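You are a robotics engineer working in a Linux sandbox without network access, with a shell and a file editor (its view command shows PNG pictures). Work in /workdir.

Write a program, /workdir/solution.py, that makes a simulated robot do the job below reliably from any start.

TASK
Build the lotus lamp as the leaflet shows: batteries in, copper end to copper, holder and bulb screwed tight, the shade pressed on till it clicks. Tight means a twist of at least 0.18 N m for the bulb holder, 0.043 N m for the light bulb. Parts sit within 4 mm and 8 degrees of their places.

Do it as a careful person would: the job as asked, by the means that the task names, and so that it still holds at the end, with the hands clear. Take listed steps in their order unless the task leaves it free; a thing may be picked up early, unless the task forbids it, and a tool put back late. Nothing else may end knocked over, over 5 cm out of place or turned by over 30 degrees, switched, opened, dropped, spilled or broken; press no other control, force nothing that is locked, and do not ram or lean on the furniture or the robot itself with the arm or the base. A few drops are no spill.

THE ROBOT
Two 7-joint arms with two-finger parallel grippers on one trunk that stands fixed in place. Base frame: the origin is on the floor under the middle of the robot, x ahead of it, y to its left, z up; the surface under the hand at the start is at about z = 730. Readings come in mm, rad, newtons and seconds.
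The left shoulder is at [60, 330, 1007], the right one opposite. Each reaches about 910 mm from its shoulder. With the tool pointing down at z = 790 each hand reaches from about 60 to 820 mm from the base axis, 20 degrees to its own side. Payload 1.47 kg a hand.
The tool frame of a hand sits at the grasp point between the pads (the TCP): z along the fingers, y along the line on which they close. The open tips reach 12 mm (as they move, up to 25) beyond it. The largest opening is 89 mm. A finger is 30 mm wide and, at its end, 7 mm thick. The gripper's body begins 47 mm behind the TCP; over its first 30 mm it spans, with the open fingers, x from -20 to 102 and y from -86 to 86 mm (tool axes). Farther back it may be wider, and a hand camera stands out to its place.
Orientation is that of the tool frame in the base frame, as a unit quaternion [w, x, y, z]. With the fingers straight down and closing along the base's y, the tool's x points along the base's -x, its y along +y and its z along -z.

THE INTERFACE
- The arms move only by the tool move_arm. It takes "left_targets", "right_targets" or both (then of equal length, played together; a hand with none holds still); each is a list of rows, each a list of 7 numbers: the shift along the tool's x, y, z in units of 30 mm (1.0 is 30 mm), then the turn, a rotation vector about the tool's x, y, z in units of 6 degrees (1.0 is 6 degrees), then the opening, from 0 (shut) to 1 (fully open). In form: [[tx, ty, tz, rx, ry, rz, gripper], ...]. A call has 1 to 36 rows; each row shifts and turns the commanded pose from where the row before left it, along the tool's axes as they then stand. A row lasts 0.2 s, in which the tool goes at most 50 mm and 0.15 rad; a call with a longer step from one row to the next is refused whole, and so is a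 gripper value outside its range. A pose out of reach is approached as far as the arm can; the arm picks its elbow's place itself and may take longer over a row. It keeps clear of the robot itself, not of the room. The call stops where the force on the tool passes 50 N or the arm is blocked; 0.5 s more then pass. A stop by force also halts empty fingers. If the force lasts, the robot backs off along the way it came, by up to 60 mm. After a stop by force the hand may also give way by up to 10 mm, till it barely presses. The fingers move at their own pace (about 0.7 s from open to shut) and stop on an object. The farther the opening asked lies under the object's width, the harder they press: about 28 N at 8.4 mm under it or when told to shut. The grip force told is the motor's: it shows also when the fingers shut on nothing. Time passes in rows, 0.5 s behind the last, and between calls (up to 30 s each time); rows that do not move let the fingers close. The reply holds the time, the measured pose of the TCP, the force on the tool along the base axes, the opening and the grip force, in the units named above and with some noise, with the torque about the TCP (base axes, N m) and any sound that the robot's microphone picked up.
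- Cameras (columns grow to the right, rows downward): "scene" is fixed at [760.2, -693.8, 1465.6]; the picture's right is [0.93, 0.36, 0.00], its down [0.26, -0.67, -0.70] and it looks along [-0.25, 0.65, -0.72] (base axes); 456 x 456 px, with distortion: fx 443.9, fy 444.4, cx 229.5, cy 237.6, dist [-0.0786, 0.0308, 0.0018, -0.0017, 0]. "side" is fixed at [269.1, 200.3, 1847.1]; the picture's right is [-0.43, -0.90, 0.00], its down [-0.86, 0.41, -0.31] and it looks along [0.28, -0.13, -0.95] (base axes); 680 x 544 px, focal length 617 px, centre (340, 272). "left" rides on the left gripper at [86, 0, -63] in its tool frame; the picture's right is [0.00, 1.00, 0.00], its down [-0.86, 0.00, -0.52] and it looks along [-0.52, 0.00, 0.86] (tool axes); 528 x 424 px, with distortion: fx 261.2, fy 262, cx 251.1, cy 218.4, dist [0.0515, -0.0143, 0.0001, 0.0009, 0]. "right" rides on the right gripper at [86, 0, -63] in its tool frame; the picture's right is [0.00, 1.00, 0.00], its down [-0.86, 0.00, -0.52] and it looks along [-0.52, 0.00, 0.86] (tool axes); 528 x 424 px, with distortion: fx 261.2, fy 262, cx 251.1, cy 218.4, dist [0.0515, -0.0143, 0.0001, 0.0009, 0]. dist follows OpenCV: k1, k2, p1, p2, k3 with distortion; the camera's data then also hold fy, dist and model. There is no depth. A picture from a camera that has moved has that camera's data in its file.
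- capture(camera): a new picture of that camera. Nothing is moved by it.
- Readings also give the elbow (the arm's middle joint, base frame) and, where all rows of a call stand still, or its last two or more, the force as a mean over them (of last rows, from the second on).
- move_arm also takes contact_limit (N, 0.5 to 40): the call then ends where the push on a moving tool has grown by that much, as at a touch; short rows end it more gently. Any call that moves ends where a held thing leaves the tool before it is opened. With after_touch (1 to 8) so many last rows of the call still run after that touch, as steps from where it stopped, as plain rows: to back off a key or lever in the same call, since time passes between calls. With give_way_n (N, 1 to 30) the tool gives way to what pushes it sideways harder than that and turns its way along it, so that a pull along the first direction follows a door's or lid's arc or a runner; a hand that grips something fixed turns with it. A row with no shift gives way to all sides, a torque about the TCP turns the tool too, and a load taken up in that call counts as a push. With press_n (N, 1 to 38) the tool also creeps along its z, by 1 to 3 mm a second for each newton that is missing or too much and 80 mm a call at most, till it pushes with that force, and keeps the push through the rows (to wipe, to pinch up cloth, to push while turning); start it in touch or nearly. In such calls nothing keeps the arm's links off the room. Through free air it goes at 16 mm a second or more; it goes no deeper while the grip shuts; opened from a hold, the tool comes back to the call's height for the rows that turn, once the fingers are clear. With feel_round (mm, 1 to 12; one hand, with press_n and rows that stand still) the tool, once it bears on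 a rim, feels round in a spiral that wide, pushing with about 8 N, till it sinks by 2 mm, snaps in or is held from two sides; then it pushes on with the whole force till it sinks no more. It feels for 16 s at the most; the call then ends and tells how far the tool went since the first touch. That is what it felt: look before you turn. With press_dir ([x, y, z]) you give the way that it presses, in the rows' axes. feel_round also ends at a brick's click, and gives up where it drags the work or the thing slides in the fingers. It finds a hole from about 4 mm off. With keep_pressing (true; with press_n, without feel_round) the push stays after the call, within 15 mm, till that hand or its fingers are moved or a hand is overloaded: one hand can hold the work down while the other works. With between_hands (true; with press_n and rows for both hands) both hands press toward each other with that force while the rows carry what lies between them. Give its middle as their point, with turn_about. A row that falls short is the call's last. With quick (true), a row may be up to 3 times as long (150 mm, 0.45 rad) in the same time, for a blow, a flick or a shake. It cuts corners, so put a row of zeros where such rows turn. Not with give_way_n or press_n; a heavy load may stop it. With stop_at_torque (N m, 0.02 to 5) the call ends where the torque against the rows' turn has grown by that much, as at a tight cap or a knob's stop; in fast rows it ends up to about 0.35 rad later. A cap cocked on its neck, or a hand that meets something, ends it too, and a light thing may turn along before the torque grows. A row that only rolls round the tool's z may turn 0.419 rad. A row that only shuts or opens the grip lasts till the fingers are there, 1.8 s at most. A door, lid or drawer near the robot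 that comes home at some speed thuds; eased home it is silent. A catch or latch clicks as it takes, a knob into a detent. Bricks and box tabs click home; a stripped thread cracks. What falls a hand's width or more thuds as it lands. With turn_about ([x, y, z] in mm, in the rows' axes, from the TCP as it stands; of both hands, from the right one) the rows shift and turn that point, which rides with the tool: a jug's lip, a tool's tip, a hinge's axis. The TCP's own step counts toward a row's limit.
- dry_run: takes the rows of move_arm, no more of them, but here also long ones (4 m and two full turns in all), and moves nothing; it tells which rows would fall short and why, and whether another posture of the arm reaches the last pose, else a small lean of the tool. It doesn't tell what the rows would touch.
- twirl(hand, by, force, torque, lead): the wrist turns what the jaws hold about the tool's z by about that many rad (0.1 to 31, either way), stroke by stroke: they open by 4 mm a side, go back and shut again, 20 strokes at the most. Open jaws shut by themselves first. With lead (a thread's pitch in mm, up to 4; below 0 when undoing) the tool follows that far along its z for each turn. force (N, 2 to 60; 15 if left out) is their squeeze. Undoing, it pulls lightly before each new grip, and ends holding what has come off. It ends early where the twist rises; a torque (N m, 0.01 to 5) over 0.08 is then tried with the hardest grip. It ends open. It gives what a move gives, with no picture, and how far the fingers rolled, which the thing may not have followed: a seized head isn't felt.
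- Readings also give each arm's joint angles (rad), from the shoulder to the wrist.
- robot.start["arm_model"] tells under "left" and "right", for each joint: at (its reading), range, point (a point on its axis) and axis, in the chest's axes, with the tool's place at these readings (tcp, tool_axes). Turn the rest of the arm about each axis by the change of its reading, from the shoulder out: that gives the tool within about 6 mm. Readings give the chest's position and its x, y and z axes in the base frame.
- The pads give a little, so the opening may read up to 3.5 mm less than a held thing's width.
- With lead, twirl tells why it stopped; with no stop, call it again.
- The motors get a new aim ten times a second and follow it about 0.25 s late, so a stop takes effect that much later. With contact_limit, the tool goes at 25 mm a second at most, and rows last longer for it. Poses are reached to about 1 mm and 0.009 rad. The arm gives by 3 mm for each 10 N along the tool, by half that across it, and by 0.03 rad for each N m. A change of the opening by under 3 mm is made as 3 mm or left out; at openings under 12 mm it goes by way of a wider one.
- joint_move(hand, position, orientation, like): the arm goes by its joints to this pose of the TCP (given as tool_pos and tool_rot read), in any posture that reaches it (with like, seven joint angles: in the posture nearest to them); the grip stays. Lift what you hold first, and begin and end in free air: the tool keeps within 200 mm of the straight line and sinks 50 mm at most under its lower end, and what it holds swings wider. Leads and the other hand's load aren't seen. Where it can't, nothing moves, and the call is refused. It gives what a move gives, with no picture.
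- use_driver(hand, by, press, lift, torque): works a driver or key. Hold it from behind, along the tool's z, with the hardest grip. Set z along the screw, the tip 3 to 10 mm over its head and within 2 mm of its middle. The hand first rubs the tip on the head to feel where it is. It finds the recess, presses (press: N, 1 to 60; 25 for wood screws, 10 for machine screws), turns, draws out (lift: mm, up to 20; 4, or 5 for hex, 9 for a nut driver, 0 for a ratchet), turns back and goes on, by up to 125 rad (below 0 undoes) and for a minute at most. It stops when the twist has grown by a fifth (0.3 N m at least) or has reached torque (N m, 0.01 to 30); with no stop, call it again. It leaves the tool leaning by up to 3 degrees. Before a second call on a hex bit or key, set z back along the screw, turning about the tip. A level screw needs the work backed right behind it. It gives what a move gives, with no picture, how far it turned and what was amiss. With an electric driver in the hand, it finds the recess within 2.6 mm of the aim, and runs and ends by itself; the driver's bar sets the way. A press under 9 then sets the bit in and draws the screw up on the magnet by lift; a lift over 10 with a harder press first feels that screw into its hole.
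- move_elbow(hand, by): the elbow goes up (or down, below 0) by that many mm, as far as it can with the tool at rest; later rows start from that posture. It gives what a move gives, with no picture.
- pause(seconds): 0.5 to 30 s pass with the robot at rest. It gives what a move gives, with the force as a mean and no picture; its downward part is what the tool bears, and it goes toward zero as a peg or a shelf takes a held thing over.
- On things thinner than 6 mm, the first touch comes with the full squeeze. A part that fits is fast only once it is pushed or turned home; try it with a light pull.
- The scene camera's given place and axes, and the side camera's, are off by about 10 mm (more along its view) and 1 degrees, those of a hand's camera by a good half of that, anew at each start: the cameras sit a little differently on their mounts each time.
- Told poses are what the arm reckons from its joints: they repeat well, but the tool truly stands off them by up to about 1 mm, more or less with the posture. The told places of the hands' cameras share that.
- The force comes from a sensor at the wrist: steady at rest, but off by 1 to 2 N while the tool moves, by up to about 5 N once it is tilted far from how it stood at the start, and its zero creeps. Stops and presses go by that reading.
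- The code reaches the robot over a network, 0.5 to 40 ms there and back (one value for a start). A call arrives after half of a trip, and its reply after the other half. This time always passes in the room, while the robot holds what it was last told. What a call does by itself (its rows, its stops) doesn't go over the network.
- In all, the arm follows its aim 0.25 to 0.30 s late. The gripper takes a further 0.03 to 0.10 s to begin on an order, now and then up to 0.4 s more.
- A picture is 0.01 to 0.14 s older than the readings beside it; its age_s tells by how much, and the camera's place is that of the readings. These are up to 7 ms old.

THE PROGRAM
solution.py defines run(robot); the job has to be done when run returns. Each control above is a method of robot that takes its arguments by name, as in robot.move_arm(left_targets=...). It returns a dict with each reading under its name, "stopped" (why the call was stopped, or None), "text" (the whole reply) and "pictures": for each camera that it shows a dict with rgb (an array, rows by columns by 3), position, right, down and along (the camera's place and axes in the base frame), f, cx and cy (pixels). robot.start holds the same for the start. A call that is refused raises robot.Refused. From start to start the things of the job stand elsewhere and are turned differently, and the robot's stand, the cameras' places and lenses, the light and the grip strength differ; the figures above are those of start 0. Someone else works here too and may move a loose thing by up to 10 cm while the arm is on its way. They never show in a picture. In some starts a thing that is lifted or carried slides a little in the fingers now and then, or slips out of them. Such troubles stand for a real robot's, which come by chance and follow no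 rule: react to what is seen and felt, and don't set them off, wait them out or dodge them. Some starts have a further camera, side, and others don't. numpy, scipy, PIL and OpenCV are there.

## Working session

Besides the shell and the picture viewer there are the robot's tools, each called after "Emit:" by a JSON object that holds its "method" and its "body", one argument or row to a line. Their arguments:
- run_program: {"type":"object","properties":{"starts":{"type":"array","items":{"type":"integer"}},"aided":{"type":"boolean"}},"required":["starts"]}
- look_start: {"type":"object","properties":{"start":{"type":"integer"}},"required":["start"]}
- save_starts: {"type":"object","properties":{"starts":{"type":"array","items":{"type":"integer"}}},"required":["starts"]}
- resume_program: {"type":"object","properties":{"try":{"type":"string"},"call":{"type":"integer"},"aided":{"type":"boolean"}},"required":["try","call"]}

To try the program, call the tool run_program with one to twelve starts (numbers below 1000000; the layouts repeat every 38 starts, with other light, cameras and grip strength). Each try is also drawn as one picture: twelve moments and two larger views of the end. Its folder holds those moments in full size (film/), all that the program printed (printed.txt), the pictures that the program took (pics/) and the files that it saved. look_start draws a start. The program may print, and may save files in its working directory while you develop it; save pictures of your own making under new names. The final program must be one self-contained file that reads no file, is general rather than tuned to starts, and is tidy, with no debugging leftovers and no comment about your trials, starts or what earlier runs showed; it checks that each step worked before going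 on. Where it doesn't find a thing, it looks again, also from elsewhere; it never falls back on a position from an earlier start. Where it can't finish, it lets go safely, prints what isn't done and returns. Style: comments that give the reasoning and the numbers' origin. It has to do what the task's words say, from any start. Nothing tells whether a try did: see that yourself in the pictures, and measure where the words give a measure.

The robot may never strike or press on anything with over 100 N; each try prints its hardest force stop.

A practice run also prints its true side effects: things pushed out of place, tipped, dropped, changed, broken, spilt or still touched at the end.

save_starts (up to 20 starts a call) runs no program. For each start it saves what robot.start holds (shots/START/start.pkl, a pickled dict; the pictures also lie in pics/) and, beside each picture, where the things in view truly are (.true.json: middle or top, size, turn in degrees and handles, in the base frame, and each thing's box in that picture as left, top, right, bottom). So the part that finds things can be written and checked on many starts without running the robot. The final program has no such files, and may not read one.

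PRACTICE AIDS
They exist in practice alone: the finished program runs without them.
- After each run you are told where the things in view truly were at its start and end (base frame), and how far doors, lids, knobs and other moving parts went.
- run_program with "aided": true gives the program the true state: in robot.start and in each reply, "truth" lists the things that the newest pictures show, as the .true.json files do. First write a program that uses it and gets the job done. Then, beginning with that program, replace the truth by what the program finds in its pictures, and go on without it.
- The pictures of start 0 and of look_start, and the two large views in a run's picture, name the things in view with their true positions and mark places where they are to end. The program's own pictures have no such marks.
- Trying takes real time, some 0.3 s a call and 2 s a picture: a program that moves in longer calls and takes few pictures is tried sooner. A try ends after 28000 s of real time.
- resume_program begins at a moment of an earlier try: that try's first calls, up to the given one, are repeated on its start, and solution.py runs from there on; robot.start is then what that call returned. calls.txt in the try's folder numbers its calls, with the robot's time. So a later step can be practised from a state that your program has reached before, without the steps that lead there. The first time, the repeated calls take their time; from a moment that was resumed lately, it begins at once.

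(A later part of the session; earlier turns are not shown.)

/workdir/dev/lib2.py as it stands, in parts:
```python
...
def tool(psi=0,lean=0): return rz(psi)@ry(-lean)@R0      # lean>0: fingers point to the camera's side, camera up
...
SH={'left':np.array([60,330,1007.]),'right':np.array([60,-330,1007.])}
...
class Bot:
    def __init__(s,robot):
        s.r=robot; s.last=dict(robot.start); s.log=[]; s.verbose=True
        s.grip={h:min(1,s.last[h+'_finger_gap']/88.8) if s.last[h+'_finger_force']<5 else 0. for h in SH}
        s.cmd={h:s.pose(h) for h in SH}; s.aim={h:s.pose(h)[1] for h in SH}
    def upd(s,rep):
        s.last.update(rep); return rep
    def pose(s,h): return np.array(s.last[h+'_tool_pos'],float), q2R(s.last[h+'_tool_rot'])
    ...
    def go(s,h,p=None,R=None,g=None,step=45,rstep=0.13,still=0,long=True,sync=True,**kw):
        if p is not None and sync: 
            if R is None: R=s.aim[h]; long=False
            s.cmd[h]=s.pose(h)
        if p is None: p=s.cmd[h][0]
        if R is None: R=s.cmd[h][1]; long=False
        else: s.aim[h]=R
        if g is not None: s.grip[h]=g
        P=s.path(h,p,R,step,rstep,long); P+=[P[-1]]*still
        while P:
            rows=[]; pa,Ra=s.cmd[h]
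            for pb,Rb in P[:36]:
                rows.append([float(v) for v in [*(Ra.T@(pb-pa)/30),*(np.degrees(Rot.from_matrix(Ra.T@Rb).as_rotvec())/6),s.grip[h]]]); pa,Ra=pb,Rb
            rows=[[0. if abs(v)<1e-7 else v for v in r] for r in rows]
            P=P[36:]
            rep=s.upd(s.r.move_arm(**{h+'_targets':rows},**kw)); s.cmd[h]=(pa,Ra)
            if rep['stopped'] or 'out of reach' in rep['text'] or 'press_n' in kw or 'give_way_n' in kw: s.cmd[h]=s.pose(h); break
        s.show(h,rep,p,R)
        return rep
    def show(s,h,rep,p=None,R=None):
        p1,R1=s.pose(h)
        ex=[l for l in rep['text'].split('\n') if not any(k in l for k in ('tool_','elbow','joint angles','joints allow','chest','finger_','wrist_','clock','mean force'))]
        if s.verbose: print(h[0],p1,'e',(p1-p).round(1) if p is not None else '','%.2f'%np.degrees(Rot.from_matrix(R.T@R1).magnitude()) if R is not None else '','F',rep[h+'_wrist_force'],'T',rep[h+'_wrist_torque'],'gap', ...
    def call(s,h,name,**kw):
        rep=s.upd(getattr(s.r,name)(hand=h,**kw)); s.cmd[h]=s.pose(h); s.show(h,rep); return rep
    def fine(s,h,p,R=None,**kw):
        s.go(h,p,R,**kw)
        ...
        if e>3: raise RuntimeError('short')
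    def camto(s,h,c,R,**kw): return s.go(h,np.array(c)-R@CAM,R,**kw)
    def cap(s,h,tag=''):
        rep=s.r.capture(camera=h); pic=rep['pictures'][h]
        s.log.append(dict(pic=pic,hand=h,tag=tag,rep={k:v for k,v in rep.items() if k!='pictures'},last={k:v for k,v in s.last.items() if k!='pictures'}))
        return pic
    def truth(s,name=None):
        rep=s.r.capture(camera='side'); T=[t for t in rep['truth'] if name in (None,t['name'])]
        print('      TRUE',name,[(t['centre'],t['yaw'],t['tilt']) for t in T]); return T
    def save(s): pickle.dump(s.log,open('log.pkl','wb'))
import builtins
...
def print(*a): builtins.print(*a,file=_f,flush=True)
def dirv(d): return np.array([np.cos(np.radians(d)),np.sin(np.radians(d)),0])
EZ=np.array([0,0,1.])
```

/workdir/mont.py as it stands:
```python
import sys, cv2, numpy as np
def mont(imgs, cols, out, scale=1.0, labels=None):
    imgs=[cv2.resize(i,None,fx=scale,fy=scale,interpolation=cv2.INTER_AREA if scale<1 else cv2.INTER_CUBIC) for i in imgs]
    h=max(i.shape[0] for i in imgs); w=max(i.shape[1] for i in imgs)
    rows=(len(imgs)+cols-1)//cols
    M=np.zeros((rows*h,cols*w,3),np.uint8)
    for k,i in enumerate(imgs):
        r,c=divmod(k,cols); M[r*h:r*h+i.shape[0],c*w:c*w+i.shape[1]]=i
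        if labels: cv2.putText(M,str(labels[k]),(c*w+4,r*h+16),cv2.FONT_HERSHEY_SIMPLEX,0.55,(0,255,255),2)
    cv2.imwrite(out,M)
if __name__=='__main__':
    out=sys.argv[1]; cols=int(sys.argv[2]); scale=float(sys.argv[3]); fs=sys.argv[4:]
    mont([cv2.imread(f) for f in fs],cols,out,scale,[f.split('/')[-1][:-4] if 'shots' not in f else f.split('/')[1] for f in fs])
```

View /workdir/runs/012_start0/film.png

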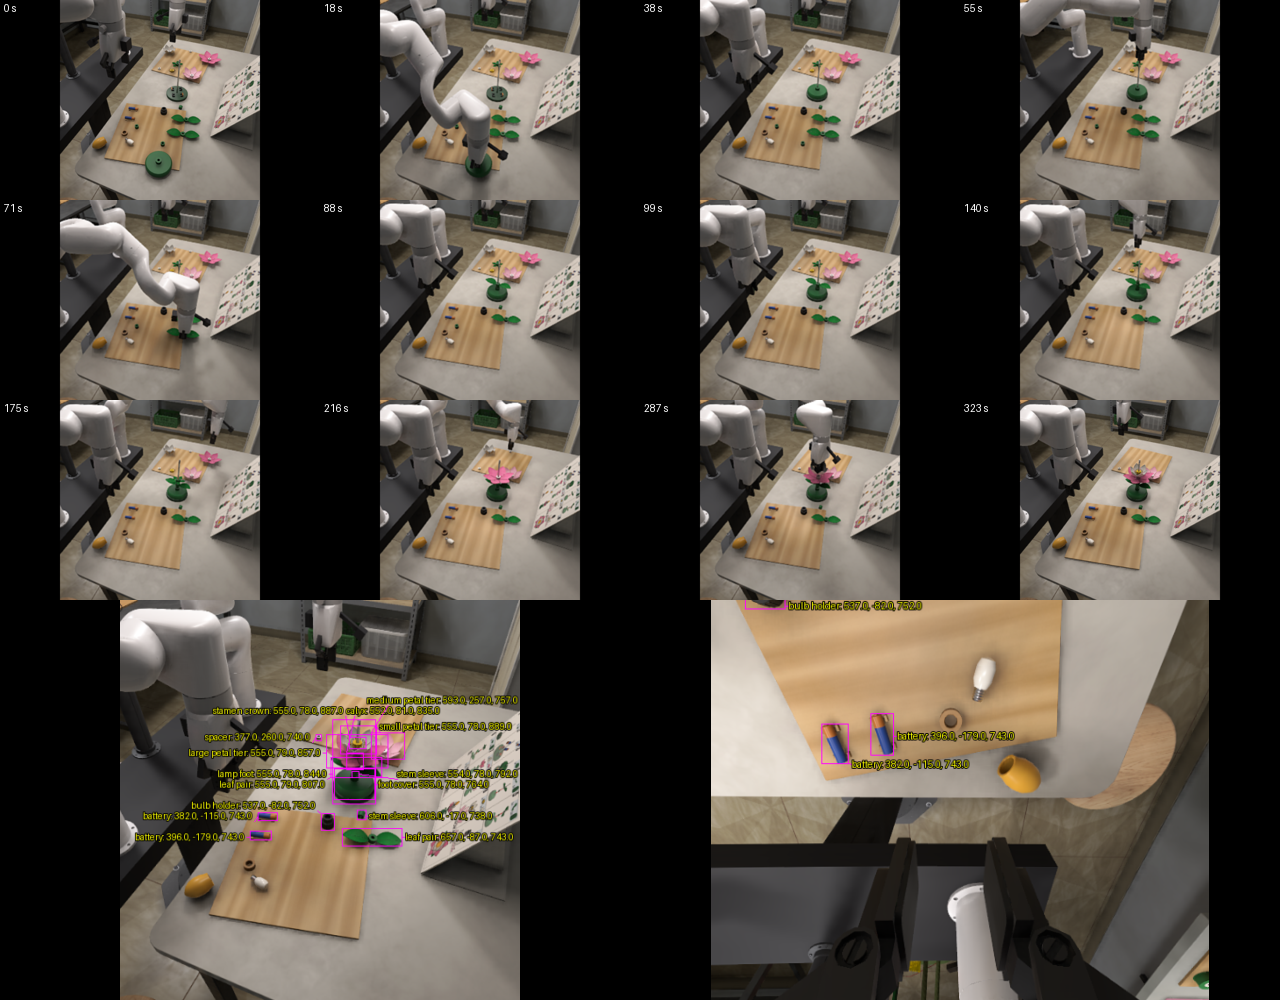

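```bash
cd /workdir; cut -c1-170 runs/012_start0/log.txt | sed -n 1,52p; ls runs/012_start0/pics/*.png | sed 's/.*\///' | tr '\n' ' '
```

```text
l [ 400.3  329.3 1060. ] e [ 0.3 -0.7  0. ] 0.36 F [-0.1, -0.5, 0.1] T [0.08, -0.01, 0.02] gap 88.8 0.1 j7 -2.56 t 1.4 
l [ 400.   329.6 1059.2] e [ 0.  -0.4 -0.8] 0.46 F [-0.3, -0.2, 0.0] T [0.01, -0.03, 0.0] gap 88.8 0.0 j7 0.18 t 7.0 
r [ 399.9 -250.1 1029.3] e [-0.1 -0.1 -0.7] 0.34 F [0.0, 0.2, 0.3] T [-0.03, 0.0, -0.01] gap 88.8 0.0 j7 0.37 t 12.6 
== foot cover
r [ 619.3 -358.8  902.2] e [ 0.3 -1.8  2.2] 0.40 F [-0.1, 0.3, 0.4] T [-0.03, -0.02, -0.01] gap 40.3 0.1 j7 -0.20 t 15.4 
r [ 618.8 -357.2  818.1] e [-0.2 -0.2  0.1] 0.43 F [-0.2, 0.1, 0.2] T [-0.03, -0.02, 0.0] gap 40.3 0.0 j7 -0.26 t 16.5 
r [ 619.1 -356.5  787.6] e [ 0.1  0.5 -0.4] 0.41 F [-0.1, 0.1, 0.5] T [-0.01, -0.02, -0.01] gap 40.3 0.1 j7 -0.29 t 18.5 
r [ 619.3 -356.8  788.1] e [0.3 0.2 0.1] 0.23 F [-0.1, 0.8, 3.1] T [0.01, 0.17, -0.06] gap 22.4 28.6 j7 -0.29 t 20.5 
r [ 618.2 -357.3  848.7] e [-0.8 -0.3 -1.3] 0.41 F [-0.1, 0.2, -0.2] T [-0.04, -0.02, -0.02] gap 22.4 28.4 j7 -0.25 t 21.4 
r [ 495.8 -346.3 1035.1] e [ 0.4 -0.1  0. ] 0.32 F [0.2, -0.1, -0.4] T [0.01, 0.04, -0.01] gap 22.4 27.9 j7 0.04 t 23.0 
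r [ 555.9   79.1 1037.1] e [0.9 0.1 2. ] 0.26 F [0.0, -0.1, 0.0] T [0.0, -0.02, 0.0] gap 22.4 28.1 j7 -0.06 t 25.6 
r [ 554.7   79.8 1012.6] e [-0.3  0.8 -1.5] 0.12 F [-0.2, 0.1, -0.2] T [0.0, -0.03, -0.02] gap 22.4 27.8 j7 -0.07 t 27.2 
r [ 555.4   78.6 1015.1] e [ 0.4 -0.4  1. ] 0.12 F [-0.2, 0.2, -0.3] T [-0.03, -0.03, -0.01] gap 22.4 28.2 j7 -0.07 t 28.0 
r [ 555.3   79.  1013.6] e [ 0.3  0.  -0.5] 0.34 F [-0.2, 0.0, -0.3] T [0.01, -0.03, 0.0] gap 22.4 27.9 j7 -0.06 t 28.8 
r [ 554.1   79.2 1013.5] e [-0.9  0.2 -0.6] 0.12 F [-0.2, 0.1, -0.1] T [-0.01, -0.03, -0.01] gap 22.4 28.3 j7 -0.07 t 30.3 
r [555.   79.4 991.9] e [ 0.   0.4 -0.2] 0.12 F [-0.2, 0.4, -0.2] T [-0.07, -0.03, -0.01] gap 22.4 27.9 j7 -0.07 t 32.1 
r [555.   79.4 991.8] e [ 0.   0.4 -0.3] 0.12 F [-0.2, 0.2, 0.5] T [-0.05, -0.04, -0.01] gap 39.6 0.1 j7 -0.07 t 33.7 ['heard: thud']
      TRUE foot cover [([555.0, 79.0, 764.0], 144.0, 0)]
      TRUE lamp foot [([555.0, 79.0, 844.0], 114.0, 0)]
r [ 554.4   78.7 1036.3] e [-0.6 -0.3  1.2] 0.26 F [-0.3, 0.1, 0.3] T [-0.01, -0.04, -0.01] gap 39.6 0.0 j7 -0.06 t 34.7 
r [ 400.3 -263.8 1034.8] e [ 0.3  0.2 -0.3] 0.26 F [-0.1, -0.1, 0.4] T [0.0, -0.04, -0.01] gap 39.6 0.0 j7 0.37 t 37.9 
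== stem sleeve
r [ 601.3 -262.2  901.4] e [0.3 0.8 1.4] 0.41 F [-0.1, 0.0, 0.8] T [-0.01, -0.03, -0.01] gap 29.7 0.0 j7 -0.01 t 39.6 
r [ 602.4 -264.1  792.8] e [ 1.4 -1.1 -0.2] 0.54 F [0.1, 0.2, 0.5] T [-0.04, 0.0, 0.0] gap 29.7 0.0 j7 -0.12 t 40.8 
r [ 600.4 -262.3  792.2] e [-0.6  0.7 -0.8] 0.53 F [-0.2, -0.1, 0.1] T [0.0, -0.06, -0.01] gap 29.7 0.1 j7 -0.09 t 41.8 
r [ 601.1 -263.   793.6] e [0.1 0.  0.6] 0.54 F [-0.3, 0.1, 0.4] T [-0.02, -0.05, -0.01] gap 29.7 0.1 j7 -0.11 t 42.7 
r [ 601.2 -263.1  793.5] e [ 0.2 -0.1  0.5] 0.53 F [-0.3, 0.2, 0.3] T [-0.03, -0.05, -0.01] gap 29.7 0.0 j7 -0.09 t 43.5 
r [ 600.8 -263.1  761.8] e [-0.2 -0.1 -1.2] 0.40 F [-0.1, 0.2, 0.4] T [-0.03, -0.02, 0.0] gap 29.7 0.1 j7 -0.13 t 45.4 
r [ 600.8 -263.1  761.7] e [-0.2 -0.1 -1.3] 0.40 F [0.0, 0.0, 0.5] T [-0.01, 0.0, 0.0] gap 17.5 27.6 j7 -0.13 t 46.8 
r [ 600.9 -262.4  850.6] e [-0.1  0.6  0.6] 0.43 F [0.0, 0.1, 0.0] T [-0.02, -0.01, -0.01] gap 17.5 27.9 j7 -0.06 t 47.8 
r [ 485.  -289.9 1008.2] e [ 0.4 -0.1 -0.5] 0.26 F [-0.2, 0.5, 0.0] T [-0.07, -0.05, 0.0] gap 17.5 27.9 j7 0.19 t 49.4 
r [ 554.5   77.4 1007. ] e [-0.5 -1.6 -1.7] 0.57 F [-0.1, 0.0, 0.3] T [-0.01, -0.02, 0.0] gap 17.5 28.1 j7 -0.09 t 52.6 
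r [555.2  80.1 987.6] e [ 0.2  1.1 -0.1] 0.43 F [0.1, 0.1, 0.3] T [-0.01, 0.02, 0.0] gap 17.5 27.6 j7 -0.09 t 54.2 
r [554.4  78.8 988.3] e [-0.6 -0.2  0.6] 0.43 F [0.1, 0.1, 0.3] T [-0.01, 0.02, -0.01] gap 17.5 28.2 j7 -0.10 t 54.9 
r [555.7  79.3 986.9] e [ 0.7  0.3 -0.8] 0.37 F [-0.2, 0.1, 0.3] T [-0.02, -0.04, -0.01] gap 17.5 27.6 j7 -0.09 t 55.9 
r [554.7  78.9 988.3] e [-0.3 -0.1  0.6] 0.47 F [0.0, 0.2, 0.3] T [-0.04, -0.01, -0.01] gap 17.5 28.0 j7 -0.08 t 56.6 
r [555.1  78.9 965.8] e [ 0.1 -0.1  0.1] 0.43 F [-0.1, 0.0, 0.7] T [-0.01, -0.04, -0.01] gap 17.5 27.8 j7 -0.10 t 58.4 
r [555.2  78.9 965.8] e [ 0.2 -0.1  0.1] 0.35 F [0.0, 0.1, 0.6] T [-0.02, -0.01, -0.01] gap 29.7 0.0 j7 -0.10 t 60.0 ['heard: thud']
      TRUE stem sleeve [([556.0, 79.0, 792.0], -164.0, 0), ([451.0, -217.0, 744.0], -13.0, 0), ([606.0, -17.0, 738.0], -177.0, 90)]
      TRUE lamp foot [([555.0, 79.0, 844.0], 114.0, 0)]
r [ 554.9   78.7 1007.1] e [-0.1 -0.3 -1.6] 0.35 F [0.1, 0.1, -0.3] T [-0.02, 0.02, -0.01] gap 29.7 0.1 j7 -0.09 t 60.8 
r [ 397.7 -263.  1010.1] e [-2.3  1.   1.4] 0.28 F [0.0, 0.0, 0.4] T [-0.01, -0.01, -0.01] gap 29.7 0.0 j7 0.41 t 63.2 
== leaf pair
r [ 667.2 -179.   899.4] e [ 0.2  0.  -0.6] 0.26 F [-0.3, 0.1, 0.0] T [-0.01, -0.06, 0.0] gap 33.7 0.0 j7 -0.14 t 65.3 
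r [ 667.5 -179.4  796.2] e [ 0.5 -0.4  2.2] 0.26 F [-0.2, -0.2, 0.6] T [0.03, -0.04, -0.01] gap 33.7 0.1 j7 -0.18 t 66.5 
r [ 667.2 -179.   792.5] e [ 0.2  0.  -1.5] 0.52 F [0.0, 0.0, 0.4] T [0.0, -0.02, -0.01] gap 33.7 0.2 j7 -0.19 t 68.1 
r [ 666.4 -178.9  793.8] e [-0.6  0.1 -0.2] 0.33 F [0.1, 0.0, 0.4] T [0.0, 0.0, -0.01] gap 33.7 0.0 j7 -0.18 t 68.9 
r [ 666.6 -178.6  793.9] e [-0.4  0.4 -0.1] 0.33 F [-0.2, 0.1, 0.3] T [-0.02, -0.02, 0.0] gap 33.7 0.1 j7 -0.18 t 69.6 
r [ 667.4 -179.7  763.7] e [ 0.4 -0.7 -0.3] 0.33 F [0.0, 0.1, 0.4] T [-0.02, 0.0, 0.0] gap 33.7 0.2 j7 -0.19 t 71.4 
r [ 667.4 -179.7  763.6] e [ 0.4 -0.7 -0.4] 0.37 F [-0.1, 0.1, 0.5] T [-0.01, -0.03, -0.01] gap 22.1 27.7 j7 -0.20 t 72.8 
r [ 666.5 -178.1  849.1] e [-0.5  0.9 -0.9] 0.26 F [-0.4, 0.0, 0.0] T [0.0, -0.06, -0.01] gap 22.1 27.9 j7 -0.16 t 73.8 
r [ 523.5 -239.  1010.8] e [-0.7  0.4  0.2] 0.37 F [-0.2, 0.1, 0.1] T [0.0, -0.05, -0.02] gap 22.1 27.9 j7 -0.00 t 75.4 
000_left.png 000_right.png 000_scene.png 000_side.png 008_right.png 013_right.png 021_right.png 024_right.png 026_right.png 027_side.png 028_side.png 038_right.png 042_right.png 051_right.png 053_right.png 056_right.png 057_side.png 058_side.png 067_right.png 072_right.png 080_right.png 083_right.png 085_right.png 086_side.png 087_side.png 097_right.png 101_right.png 110_right.png 115_right.png 117_right.png 118_side.png 119_side.png 128_left.png 133_left.png 140_left.png 145_left.png 147_left.png 148_side.png 149_side.png 158_left.png 162_left.png 170_left.png 175_left.png 177_left.png 178_side.png 179_side.png 186_left.png 190_left.png 194_left.png 199_left.png 201_left.png 202_side.png 203_side.png 208_left.png 213_left.png 220_left.png 225_left.png 227_left.png 228_side.png 229_side.png 237_left.png 242_left.png 249_left.png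 253_left.png 256_left.png 257_side.png 258_side.png 
```

```bash
cd /workdir; python3 - <<'E'
import cv2,numpy as np
from mont import mont
d='runs/012_start0/pics/'
a=cv2.imread(d+'000_side.png'); L=[]
for n in ('027','057'):
    b=cv2.imread(d+n+'_side.png'); L.append(np.clip(128+2*(b.astype(int)-a),0,255).astype(np.uint8))
mont(L,2,'tmp/a.png')
E
python3 mont.py tmp/b.png 4 0.75 runs/012_start0/pics/{008_right,013_right,021_right,042_right,051_right,072_right,080_right,133_left,140_left,162_left,170_left,190_left,213_left,220_left,242_left,256_left}.png
```

```text
(no output)
```

View /workdir/tmp/a.png

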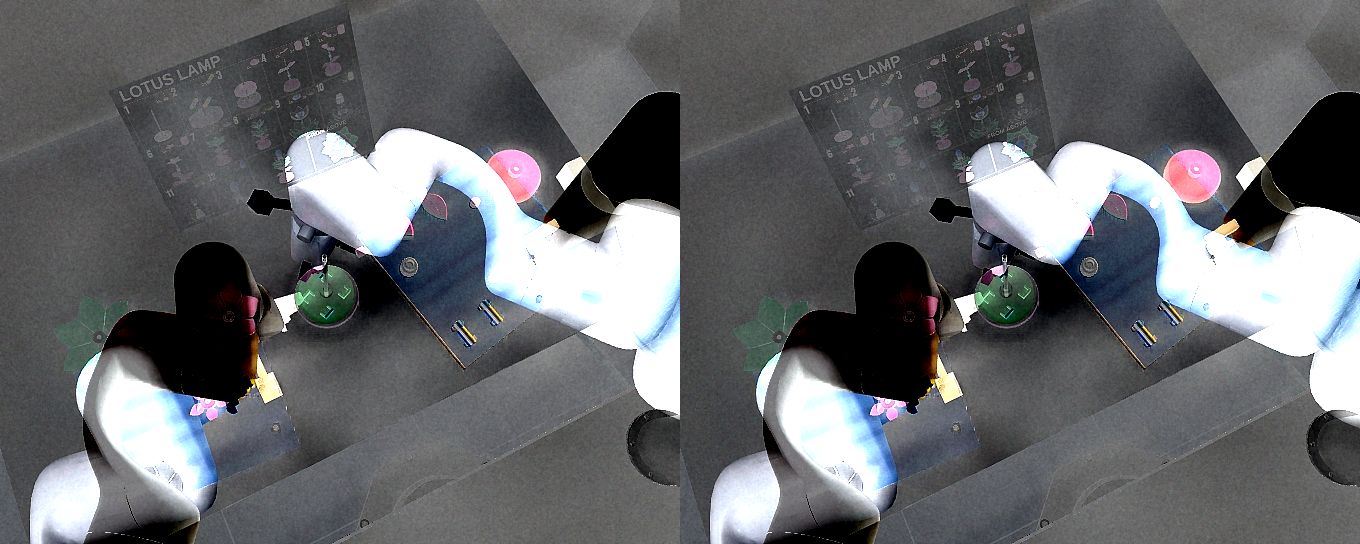

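View /workdir/tmp/b.png

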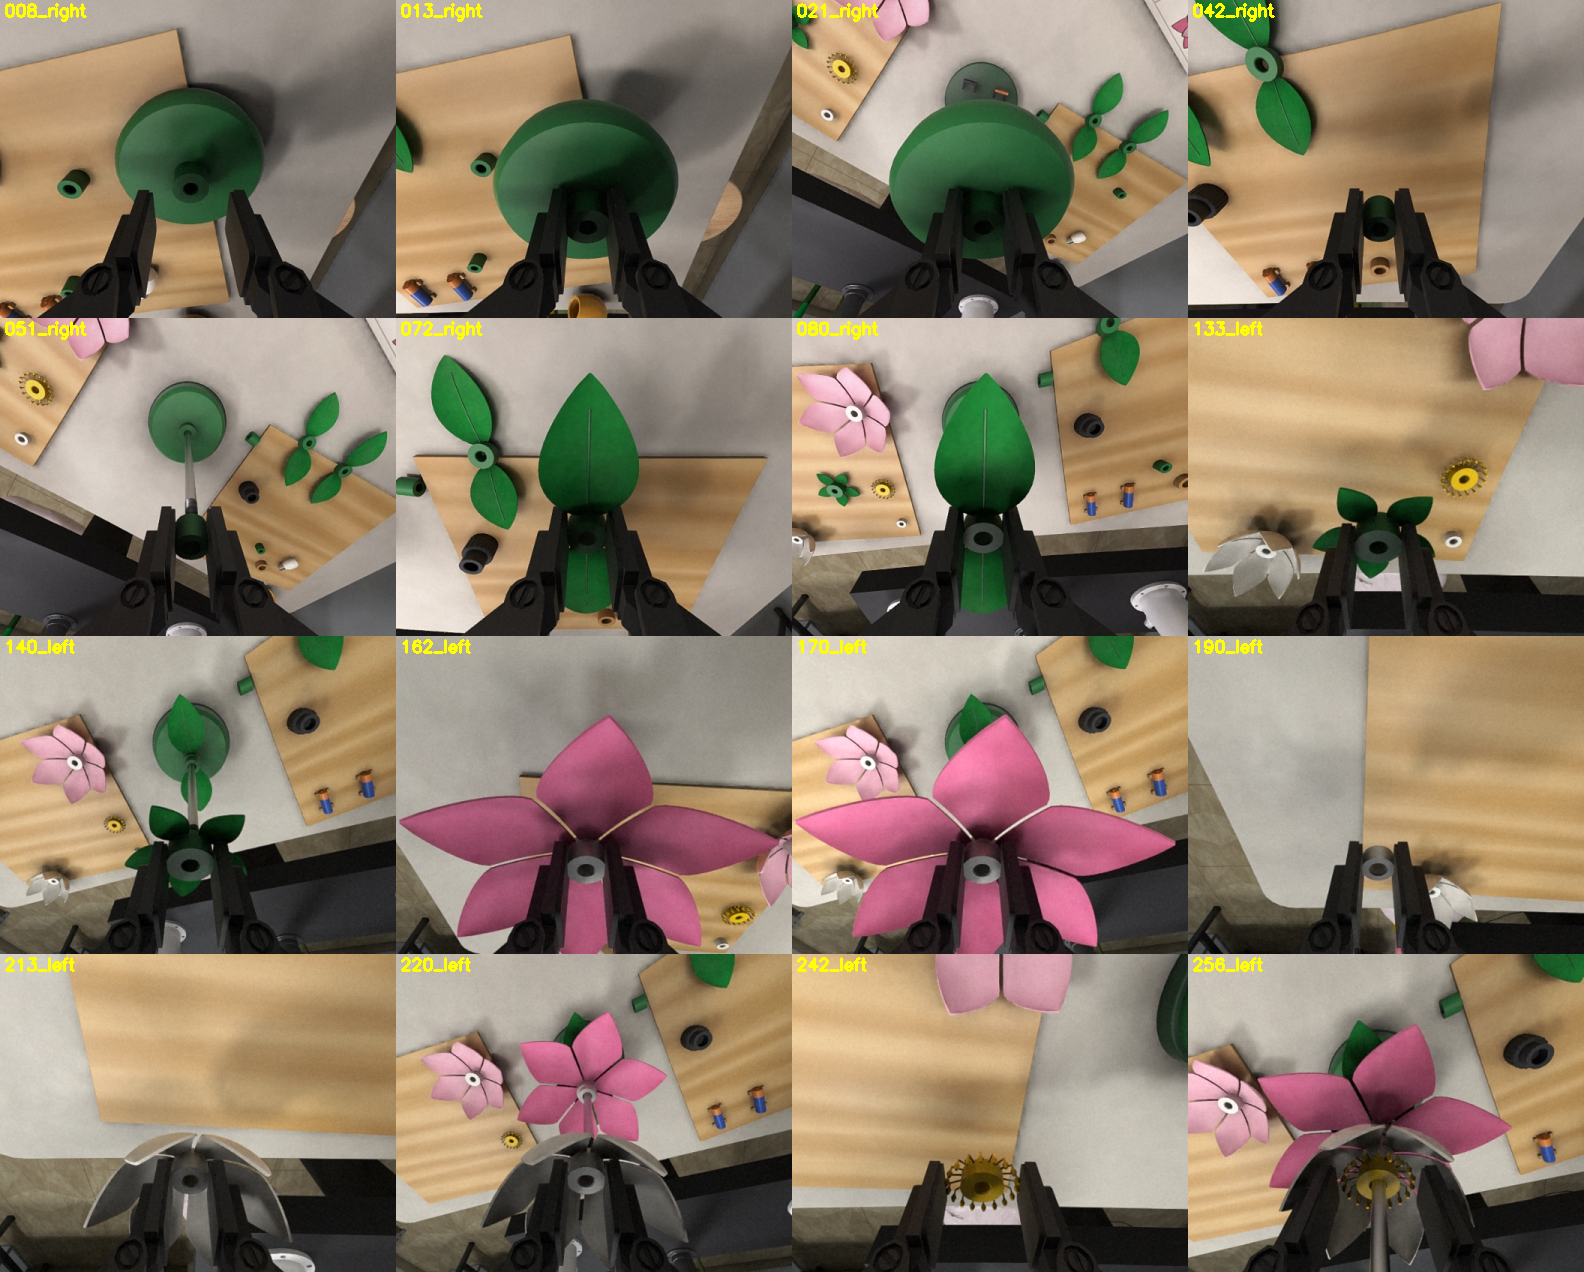

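```bash
cd /workdir; python3 - <<'E'
s=open('/workdir/dev/lib1.py').read()
s=s.replace("""        if p is None: p=s.cmd[h][0]
        if R is None: R=s.cmd[h][1]; long=False
""","""        if p is None: p=s.cmd[h][0]
        if R is None: R=s.aim[h]; long=False
        else: s.aim[h]=R
""").replace("s.cmd={h:s.pose(h) for h in SH}","s.cmd={h:s.pose(h) for h in SH}; s.aim={h:s.pose(h)[1] for h in SH}")
s=s.replace("    def camto(","""    def sync(s,h): s.cmd[h]=s.pose(h)
    def camto(""")
open('/workdir/dev/lib2.py','w').write(s)
E
cat > dev/e10.py <<'E'
def run(robot):
    b=Bot(robot); h='right'
    b.go('left',[400,330,1060]); b.go('left',[400,330,1060],tool(0))
    b.go('right',[400,-250,1030],tool(0))
    p=np.array([555,79,1020.]); b.go(h,p,tool(40))
    print('still'); 
    for k in range(3): b.go(h,still=2)
    print('pause'); b.upd(robot.pause(seconds=2)); b.show(h,b.last,p)
    print('x steps')
    for k in [1,2,3,4,3,2,1,0]: b.go(h,p+[k*.5,0,0])
    print('x steps with still')
    for k in [1,2,3,4,3,2,1,0]: b.go(h,p+[k*.5,0,0],still=3)
    print('down, slow')
    for k in range(1,9): b.go(h,p-[0,0,3*k],step=1.5)
    print('up-down')
    for k in range(4): b.go(h,p); b.go(h,p-[0,0,20],step=4,contact_limit=4)
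    print('up-down still')
    for k in range(4): b.go(h,p,still=3); b.go(h,p-[0,0,20],step=4,contact_limit=4,still=3)
    print('horizontal')
    for psi in (40,10,70):
        b.go(h,[500,20,1040],tool(psi,90)); b.go(h,p,tool(psi,90)); print(b.last[h+'_joint angles'],b.last[h+'_elbow'])
    b.cap(h)
    b.go(h,[400,-250,1030],tool(0));  print(b.last[h+'_joint angles'],b.last[h+'_elbow'])
E
cat dev/lib2.py dev/e10.py > solution.py
```

```text
(no output)
```

Emit:
{"method": "run_program", "body": {
  "starts": [0],
  "aided": true
}}

```text
start 0: the program ran to its end; ended at 90 s after 56 calls; force stops 0; side effects: none; picture: runs/013_start0/film.png
truly, at the start (base frame, mm): lamp foot middle [555.0, 79.0, 844.0], turned 114.0 degrees; battery middle [384.0, -119.0, 743.0], turned -78.0 degrees; battery middle [397.0, -182.0, 743.0], turned -78.0 degrees; foot cover middle [619.0, -357.0, 756.0], turned 93.0 degrees; stem sleeve middle [601.0, -263.0, 744.0], turned 143.0 degrees; leaf pair middle [657.0, -90.0, 743.0], turned 23.0 degrees; stem sleeve middle [452.0, -219.0, 744.0], turned -13.0 degrees; leaf pair middle [667.0, -179.0, 743.0], turned -168.0 degrees; stem sleeve middle [606.0, -17.0, 738.0], turned -177.0 degrees; calyx middle [466.0, 348.0, 743.0], turned 173.0 degrees; large petal tier middle [658.0, 482.0, 752.0], turned -62.0 degrees; spacer middle [508.0, 541.0, 740.0], turned 50.0 degrees; medium petal tier middle [593.0, 257.0, 757.0], turned 151.0 degrees; spacer middle [377.0, 260.0, 740.0], turned -16.0 degrees; small petal tier middle [368.0, 474.0, 758.0], turned -39.0 degrees; stamen crown middle [460.0, 267.0, 741.0], turned -97.0 degrees
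truly, at the end (base frame, mm): lamp foot middle [555.0, 79.0, 844.0], turned 114.0 degrees; battery middle [384.0, -119.0, 743.0], turned -78.0 degrees; battery middle [397.0, -182.0, 743.0], turned -78.0 degrees; foot cover middle [619.0, -357.0, 756.0], turned 93.0 degrees; stem sleeve middle [601.0, -263.0, 744.0], turned 143.0 degrees; leaf pair middle [657.0, -90.0, 743.0], turned 23.0 degrees; stem sleeve middle [452.0, -219.0, 744.0], turned -13.0 degrees; leaf pair middle [667.0, -179.0, 743.0], turned -168.0 degrees; stem sleeve middle [606.0, -17.0, 738.0], turned -177.0 degrees; calyx middle [466.0, 348.0, 743.0], turned 173.0 degrees; large petal tier middle [658.0, 482.0, 752.0], turned -62.0 degrees; spacer middle [508.0, 541.0, 740.0], turned 50.0 degrees; medium petal tier middle [593.0, 257.0, 757.0], turned 151.0 degrees; spacer middle [377.0, 260.0, 740.0], turned -16.0 degrees; small petal tier middle [368.0, 474.0, 758.0], turned -39.0 degrees; stamen crown middle [460.0, 267.0, 741.0], turned -97.0 degrees
```

```bash
cd /workdir; sed -e 's/F \[.*gap/ /' runs/013_start0/log.txt | cut -c1-200
```

```text
l [ 400.3  329.3 1060. ] e [ 0.3 -0.7  0. ] 0.36   88.8 0.1 j7 -2.56 t 1.4 
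l [ 400.3  329.5 1059.8] e [ 0.3 -0.5 -0.2] 0.11   88.8 0.0 j7 0.17 t 7.0 
r [ 400.5 -250.2 1029.7] e [ 0.5 -0.2 -0.3] 0.34   88.8 0.0 j7 0.38 t 12.6 
r [ 555.6   78.8 1020. ] e [ 0.6 -0.2  0. ] 0.17   88.8 0.1 j7 -0.04 t 14.9 
still
r [ 555.2   78.8 1019.9] e [ 0.2 -0.2 -0.1] 0.28   88.8 0.1 j7 -0.04 t 16.1 
r [ 555.2   78.8 1019.9] e [ 0.2 -0.2 -0.1] 0.28   88.8 0.1 j7 -0.04 t 17.3 
r [ 555.2   78.8 1019.9] e [ 0.2 -0.2 -0.1] 0.28   88.8 0.1 j7 -0.04 t 18.4 
pause
r [ 555.2   78.8 1019.9] e [ 0.2 -0.2 -0.1]    88.8 0.0 j7 -0.04 t 21.0 
x steps
r [ 555.2   78.8 1019.9] e [-0.3 -0.2 -0.1] 0.28   88.8 0.1 j7 -0.04 t 21.7 
r [ 556.5   78.3 1019.9] e [ 0.5 -0.7 -0.1] 0.28   88.8 0.1 j7 -0.04 t 22.5 
r [ 557.    78.5 1019.6] e [ 0.5 -0.5 -0.4] 0.26   88.8 0.2 j7 -0.04 t 23.3 
r [ 556.8   78.8 1019.8] e [-0.2 -0.2 -0.2] 0.28   88.8 0.1 j7 -0.04 t 24.1 
r [ 556.8   78.8 1019.8] e [ 0.3 -0.2 -0.2] 0.28   88.8 0.1 j7 -0.04 t 24.8 
r [ 556.8   78.8 1019.8] e [ 0.8 -0.2 -0.2] 0.28   88.8 0.1 j7 -0.04 t 25.6 
r [ 555.8   78.6 1019.9] e [ 0.3 -0.4 -0.1] 0.28   88.8 0.0 j7 -0.04 t 26.4 
r [ 555.9   78.5 1019.6] e [ 0.9 -0.5 -0.4] 0.28   88.8 0.0 j7 -0.04 t 27.1 
x steps with still
r [ 555.9   78.5 1019.7] e [ 0.4 -0.5 -0.3] 0.28   88.8 0.1 j7 -0.04 t 28.5 
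r [ 555.9   78.5 1019.7] e [-0.1 -0.5 -0.3] 0.28   88.8 0.1 j7 -0.04 t 29.9 
r [ 556.9   78.8 1019.7] e [ 0.4 -0.2 -0.3] 0.28   88.8 0.0 j7 -0.04 t 31.3 
r [ 556.9   78.8 1019.7] e [-0.1 -0.2 -0.3] 0.28   88.8 0.1 j7 -0.04 t 32.6 
r [ 556.9   78.8 1019.7] e [ 0.4 -0.2 -0.3] 0.28   88.8 0.2 j7 -0.04 t 34.0 
r [ 556.9   78.8 1019.7] e [ 0.9 -0.2 -0.3] 0.28   88.8 0.1 j7 -0.04 t 35.4 
r [ 555.8   78.5 1019.7] e [ 0.3 -0.5 -0.3] 0.28   88.8 0.1 j7 -0.04 t 36.8 
r [ 555.8   78.6 1019.8] e [ 0.8 -0.4 -0.2] 0.28   88.8 0.0 j7 -0.04 t 38.1 
down, slow
r [ 555.6   78.5 1016.4] e [ 0.6 -0.5 -0.6] 0.28   88.8 0.0 j7 -0.04 t 39.1 
r [ 555.4   78.1 1014. ] e [ 0.4 -0.9  0. ] 0.26   88.8 0.1 j7 -0.04 t 40.1 
r [ 555.3   79.1 1010.8] e [ 0.3  0.1 -0.2] 0.28   88.8 0.0 j7 -0.04 t 41.1 
r [ 555.3   78.3 1007.5] e [ 0.3 -0.7 -0.5] 0.28   88.8 0.0 j7 -0.04 t 42.0 
r [ 555.4   78.4 1004.6] e [ 0.4 -0.6 -0.4] 0.28   88.8 0.1 j7 -0.04 t 43.0 
r [ 555.3   78.4 1002. ] e [ 0.3 -0.6  0. ] 0.26   88.8 0.1 j7 -0.04 t 44.0 
r [555.3  78.6 999. ] e [ 0.3 -0.4  0. ] 0.28   88.8 0.1 j7 -0.04 t 45.0 
r [555.4  78.5 995.8] e [ 0.4 -0.5 -0.2] 0.28   88.8 0.0 j7 -0.04 t 45.9 
up-down
r [ 555.    78.3 1020. ] e [ 0.  -0.7  0. ] 0.28   88.8 0.0 j7 -0.04 t 46.9 
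r [ 555.1   78.4 1000.2] e [ 0.1 -0.6  0.2] 0.28   88.8 0.0 j7 -0.04 t 48.4 
r [ 555.1   78.6 1020.2] e [ 0.1 -0.4  0.2] 0.28   88.8 0.1 j7 -0.04 t 49.4 
r [555.1  78.6 999.6] e [ 0.1 -0.4 -0.4] 0.28   88.8 0.0 j7 -0.06 t 50.9 
r [ 555.1   78.3 1018.4] e [ 0.1 -0.7 -1.6] 0.26   88.8 0.0 j7 -0.05 t 51.7 
r [555.3  78.3 999.9] e [ 0.3 -0.7 -0.1] 0.28   88.8 0.1 j7 -0.06 t 53.3 
r [ 555.2   78.3 1019.2] e [ 0.2 -0.7 -0.8] 0.28   88.8 0.1 j7 -0.05 t 54.2 
r [ 554.9   78.5 1000. ] e [-0.1 -0.5  0. ] 0.28   88.8 0.1 j7 -0.05 t 55.8 
up-down still
r [ 555.2   78.7 1019.5] e [ 0.2 -0.3 -0.5] 0.28   88.8 0.0 j7 -0.05 t 57.2 
r [555.6  78.5 999.9] e [ 0.6 -0.5 -0.1] 0.28   88.8 0.1 j7 -0.05 t 59.3 
r [ 555.3   78.6 1019.9] e [ 0.3 -0.4 -0.1] 0.28   88.8 0.1 j7 -0.05 t 60.7 
r [ 554.9   78.5 1000. ] e [-0.1 -0.5  0. ] 0.28   88.8 0.1 j7 -0.05 t 62.9 
r [ 555.5   78.7 1019.7] e [ 0.5 -0.3 -0.3] 0.28   88.8 0.0 j7 -0.05 t 64.3 
r [ 555.6   78.3 1000.2] e [ 0.6 -0.7  0.2] 0.28   88.8 0.1 j7 -0.05 t 66.4 
r [ 555.3   78.5 1019.6] e [ 0.3 -0.5 -0.4] 0.28   88.8 0.1 j7 -0.05 t 67.8 
r [555.2  78.8 999.8] e [ 0.2 -0.2 -0.2] 0.28   88.8 0.0 j7 -0.05 t 70.0 
horizontal
r [ 500.5   19.2 1040. ] e [ 0.5 -0.8  0. ] 0.16   88.8 0.1 j7 -0.41 t 74.2 
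r [ 555.5   78.3 1020.3] e [ 0.5 -0.7  0.3] 0.31   88.8 0.1 j7 -0.53 t 76.0 
[-0.007, 0.728, 0.86, 2.222, 0.014, -1.182, -0.532] [281.1, -292.0, 1203.0]
r [ 500.8   19.5 1039.8] e [ 0.8 -0.5 -0.2] 0.21   88.8 0.0 j7 -0.66 t 79.0 
r [ 556.1   78.1 1019.4] e [ 1.1 -0.9 -0.6] 0.22   88.8 0.0 j7 -0.74 t 80.0 
[0.468, 0.831, 0.709, 1.859, 0.698, -1.485, -0.745] [262.1, -190.1, 1175.0]
r [ 500.2   19.5 1039.8] e [ 0.2 -0.5 -0.2] 0.36   88.8 0.0 j7 -0.07 t 83.5 
r [ 555.2   77.9 1019.9] e [ 0.2 -1.1 -0.1] 0.15   88.8 0.1 j7 -0.09 t 85.3 
[-0.454, 1.016, 1.03, 2.032, -1.094, -0.677, -0.089] [316.0, -405.1, 1138.1]
r [ 400.8 -251.2 1029.5] e [ 0.8 -1.2 -0.5] 0.23   88.8 0.1 j7 0.81 t 89.9 
[-1.688, 0.827, 2.265, 2.241, -0.599, 1.515, 0.806] [78.3, -526.0, 1230.1]
```

```bash
cd /workdir; python3 - <<'E'
s=open('/workdir/dev/lib2.py').read()
s=s.replace("""            if rep['stopped'] or 'out of reach' in rep['text'] or 'press_n' in kw or 'give_way_n' in kw: s.cmd[h]=s.pose(h); break
""","""            if rep['stopped'] or 'out of reach' in rep['text'] or 'press_n' in kw or 'give_way_n' in kw:
                q=s.pose(h)[0]; s.lost[h]=True
                if 'contact_limit' in kw and np.linalg.norm(pa-start)>0:
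                    d=(pa-start)/np.linalg.norm(pa-start); s.cmd[h]=(start+d*((q-start)@d),Ra); s.lost[h]=False
                else: s.cmd[h]=s.pose(h)
                break
            if still and np.linalg.norm(np.array(rep[h+'_wrist_force']))<2.5 and np.linalg.norm(pa-start)>0:
                q,Q=s.pose(h); k=1 if s.lost[h] else .35; s.lost[h]=False
                s.cmd[h]=(pa+k*(q-pa),Rot.from_rotvec(k*Rot.from_matrix(Q@Ra.T).as_rotvec()).as_matrix()@Ra)
""").replace("rows=[]; pa,Ra=s.cmd[h]","rows=[]; pa,Ra=s.cmd[h]; start=pa").replace("s.aim={","s.lost={h:True for h in SH}; s.aim={")
s=s.replace("s.cmd[h]=s.pose(h); s.show(h,rep); return rep","s.cmd[h]=s.pose(h); s.lost[h]=True; s.show(h,rep); return rep")
s=s.replace("e[:150]","e[:250]")
s=s.replace("""    def save(s)""","""    def seen(s,cam):
        rep=s.r.capture(camera=cam); print('      SEEN',[(t['name'],t['centre'],t['size'],t['yaw'],t['tilt']) for t in rep['truth'] if any(k in t['name'] for k in ('bulb','shade','foot'))])
    def save(s)""")
open('/workdir/dev/lib2.py','w').write(s)
E
cat > dev/e11.py <<'E'
def run(robot):
    b=Bot(robot)
    b.go('left',[400,330,1060]); b.go('left',[400,330,1060],tool(0),still=2)
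    b.go('right',[400,-250,1030],tool(0),still=2)
    F=np.array([555,79,0.])
    def where(name,c):
        T=[np.array(t['centre'][:2]) for t in robot.capture(camera='side')['truth'] if t['name']==name and np.hypot(*(np.array(t['centre'][:2])-c))<15]
        return T[0] if T else np.array(c,float)
    def thread(h,p,R,depth):
        b.go(h,p+EZ*25,R,still=2); b.go(h,p+EZ*4,still=2)
        r=b.go(h,p-EZ*15,step=4,contact_limit=9)
        if r['stopped']:
            b.go(h,still=2,press_n=8,feel_round=3,press_dir=list(R.T@-EZ))
        else: b.go(h,p-EZ*depth,step=10,contact_limit=6)
    def stack(h,name,c,tip,psi,psi2,bottom,open_,off=(0,0)):
        print('==',name)
        c=where(name,c)+off; F[:2]=where('lamp foot',F[:2])
        p=np.array([*c,tip+25.]); R=tool(psi)
        b.go(h,[*c,900],R,g=open_/89); b.go(h,p+EZ*30,still=2); b.go(h,p,step=5,contact_limit=4); b.go(h,g=0,still=1)
        q=b.pose(h)[0]; dz=q[2]-bottom
        b.go(h,[*c,850])
        z=958+dz
        b.go(h,[*(0.6*np.array(c)+0.4*SH[h][:2]+[100,0]),z+25])
        thread(h,F+EZ*z,tool(psi2),z-916)
        b.go(h,g=open_/89,still=3); b.truth(name)
        b.go(h,F+EZ*(z+25),still=1)
        b.go(h,[400,SH[h][1]*.8,z+25],tool(0),still=1)
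    stack('right','foot cover',(619,-357),764,0,40,736,40)
    stack('right','stem sleeve',(601,-263),738,0,40,736,30)
    stack('right','leaf pair',(667,-179),739,12,-6,736,34)
    stack('right','stem sleeve',(452,-219),738,0,40,736,30)
    stack('right','leaf pair',(657,-90),739,23,84,736,34)
    h='right'; print('== lying'); p=np.array([606,-17,757.])
    b.go(h,p+EZ*60-[60,60,0],tool(-87),g=30/89); b.go(h,p+EZ*30,still=2); b.cap(h); b.go(h,p,step=5,contact_limit=4); b.go(h,g=0,still=1)
    dz=b.pose(h)[0][2]-739
    b.go(h,p+EZ*30); b.go(h,[500,-120,900]); b.go(h,[480,-100,1020],tool(0)); b.cap(h); R=tool(40,90); b.go(h,[490,0,1020],R)
    F[:2]=where('lamp foot',F[:2])
    thread(h,F+EZ*966-dirv(40)*dz,R,70); b.cap(h); b.go(h,g=30/89,still=3); b.truth('stem sleeve')
    b.go(h,b.pose(h)[0]-dirv(40)*50); b.go(h,[470,-20,1030],still=1); b.go(h,[400,-250,1030],tool(0),still=1)
    stack('left','calyx',(466,348),743,0,-20,736,36,(3.5,-.4))
    stack('left','large petal tier',(658,482),745,0,-20,736,30)
    stack('left','spacer',(508,541),737.5,0,-20,736,30)
    stack('left','medium petal tier',(593,257),746,0,-20,736,30)
    stack('left','spacer',(377,260),737.5,0,-20,736,30)
    stack('left','small petal tier',(368,474),748,0,-20,736,30)
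    stack('left','stamen crown',(460,267),738,0,-20,736,52)
    h='right'
    for c in ((537,-83),(460,-303),(345,-365)):
        b.camto(h,[*c,900],tool(0,31),g=1,still=2); b.cap(h); b.seen(h)
    b.go(h,[400,-250,1030],tool(0),still=1)
    b.save()
E
cat dev/lib2.py dev/e11.py > solution.py
```

```text
(no output)
```

Emit:
{"method": "run_program", "body": {
  "starts": [0],
  "aided": true
}}

```text
start 0: the program ran to its end; ended at 329 s after 226 calls; force stops 0; side effects: lotus crown is still touched; lotus tier2 is still touched; picture: runs/014_start0/film.png
truly, at the start (base frame, mm): lamp foot middle [555.0, 79.0, 844.0], turned 114.0 degrees; battery middle [384.0, -119.0, 743.0], turned -78.0 degrees; battery middle [397.0, -182.0, 743.0], turned -78.0 degrees; foot cover middle [619.0, -357.0, 756.0], turned 93.0 degrees; stem sleeve middle [601.0, -263.0, 744.0], turned 143.0 degrees; leaf pair middle [657.0, -90.0, 743.0], turned 23.0 degrees; stem sleeve middle [452.0, -219.0, 744.0], turned -13.0 degrees; leaf pair middle [667.0, -179.0, 743.0], turned -168.0 degrees; stem sleeve middle [606.0, -17.0, 738.0], turned -177.0 degrees; calyx middle [466.0, 348.0, 743.0], turned 173.0 degrees; large petal tier middle [658.0, 482.0, 752.0], turned -62.0 degrees; spacer middle [508.0, 541.0, 740.0], turned 50.0 degrees; medium petal tier middle [593.0, 257.0, 757.0], turned 151.0 degrees; spacer middle [377.0, 260.0, 740.0], turned -16.0 degrees; small petal tier middle [368.0, 474.0, 758.0], turned -39.0 degrees; stamen crown middle [460.0, 267.0, 741.0], turned -97.0 degrees
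truly, at the end (base frame, mm): lamp foot middle [556.0, 79.0, 844.0], turned 114.0 degrees; battery middle [383.0, -119.0, 743.0], turned -78.0 degrees; battery middle [396.0, -182.0, 743.0], turned -78.0 degrees; foot cover middle [555.0, 78.0, 764.0], turned 134.0 degrees; stem sleeve middle [555.0, 78.0, 792.0], turned -167.0 degrees; leaf pair middle [555.0, 79.0, 835.0], turned 80.0 degrees; leaf pair middle [556.0, 79.0, 807.0], turned 175.0 degrees; stem sleeve middle [556.0, 79.0, 847.0], turned 15.0 degrees; calyx middle [553.0, 80.0, 862.0], turned 148.0 degrees; large petal tier middle [556.0, 79.0, 885.0], turned -84.0 degrees; spacer middle [556.0, 79.0, 890.0], turned 33.0 degrees; medium petal tier middle [556.0, 79.0, 915.0], turned 135.0 degrees; spacer middle [556.0, 79.0, 915.0], turned -37.0 degrees; small petal tier middle [400.0, 263.0, 988.0], turned -36.0 degrees; stamen crown middle [399.0, 263.0, 987.0], turned -95.0 degrees; bulb holder middle [538.0, -84.0, 752.0], turned -174.0 degrees
```

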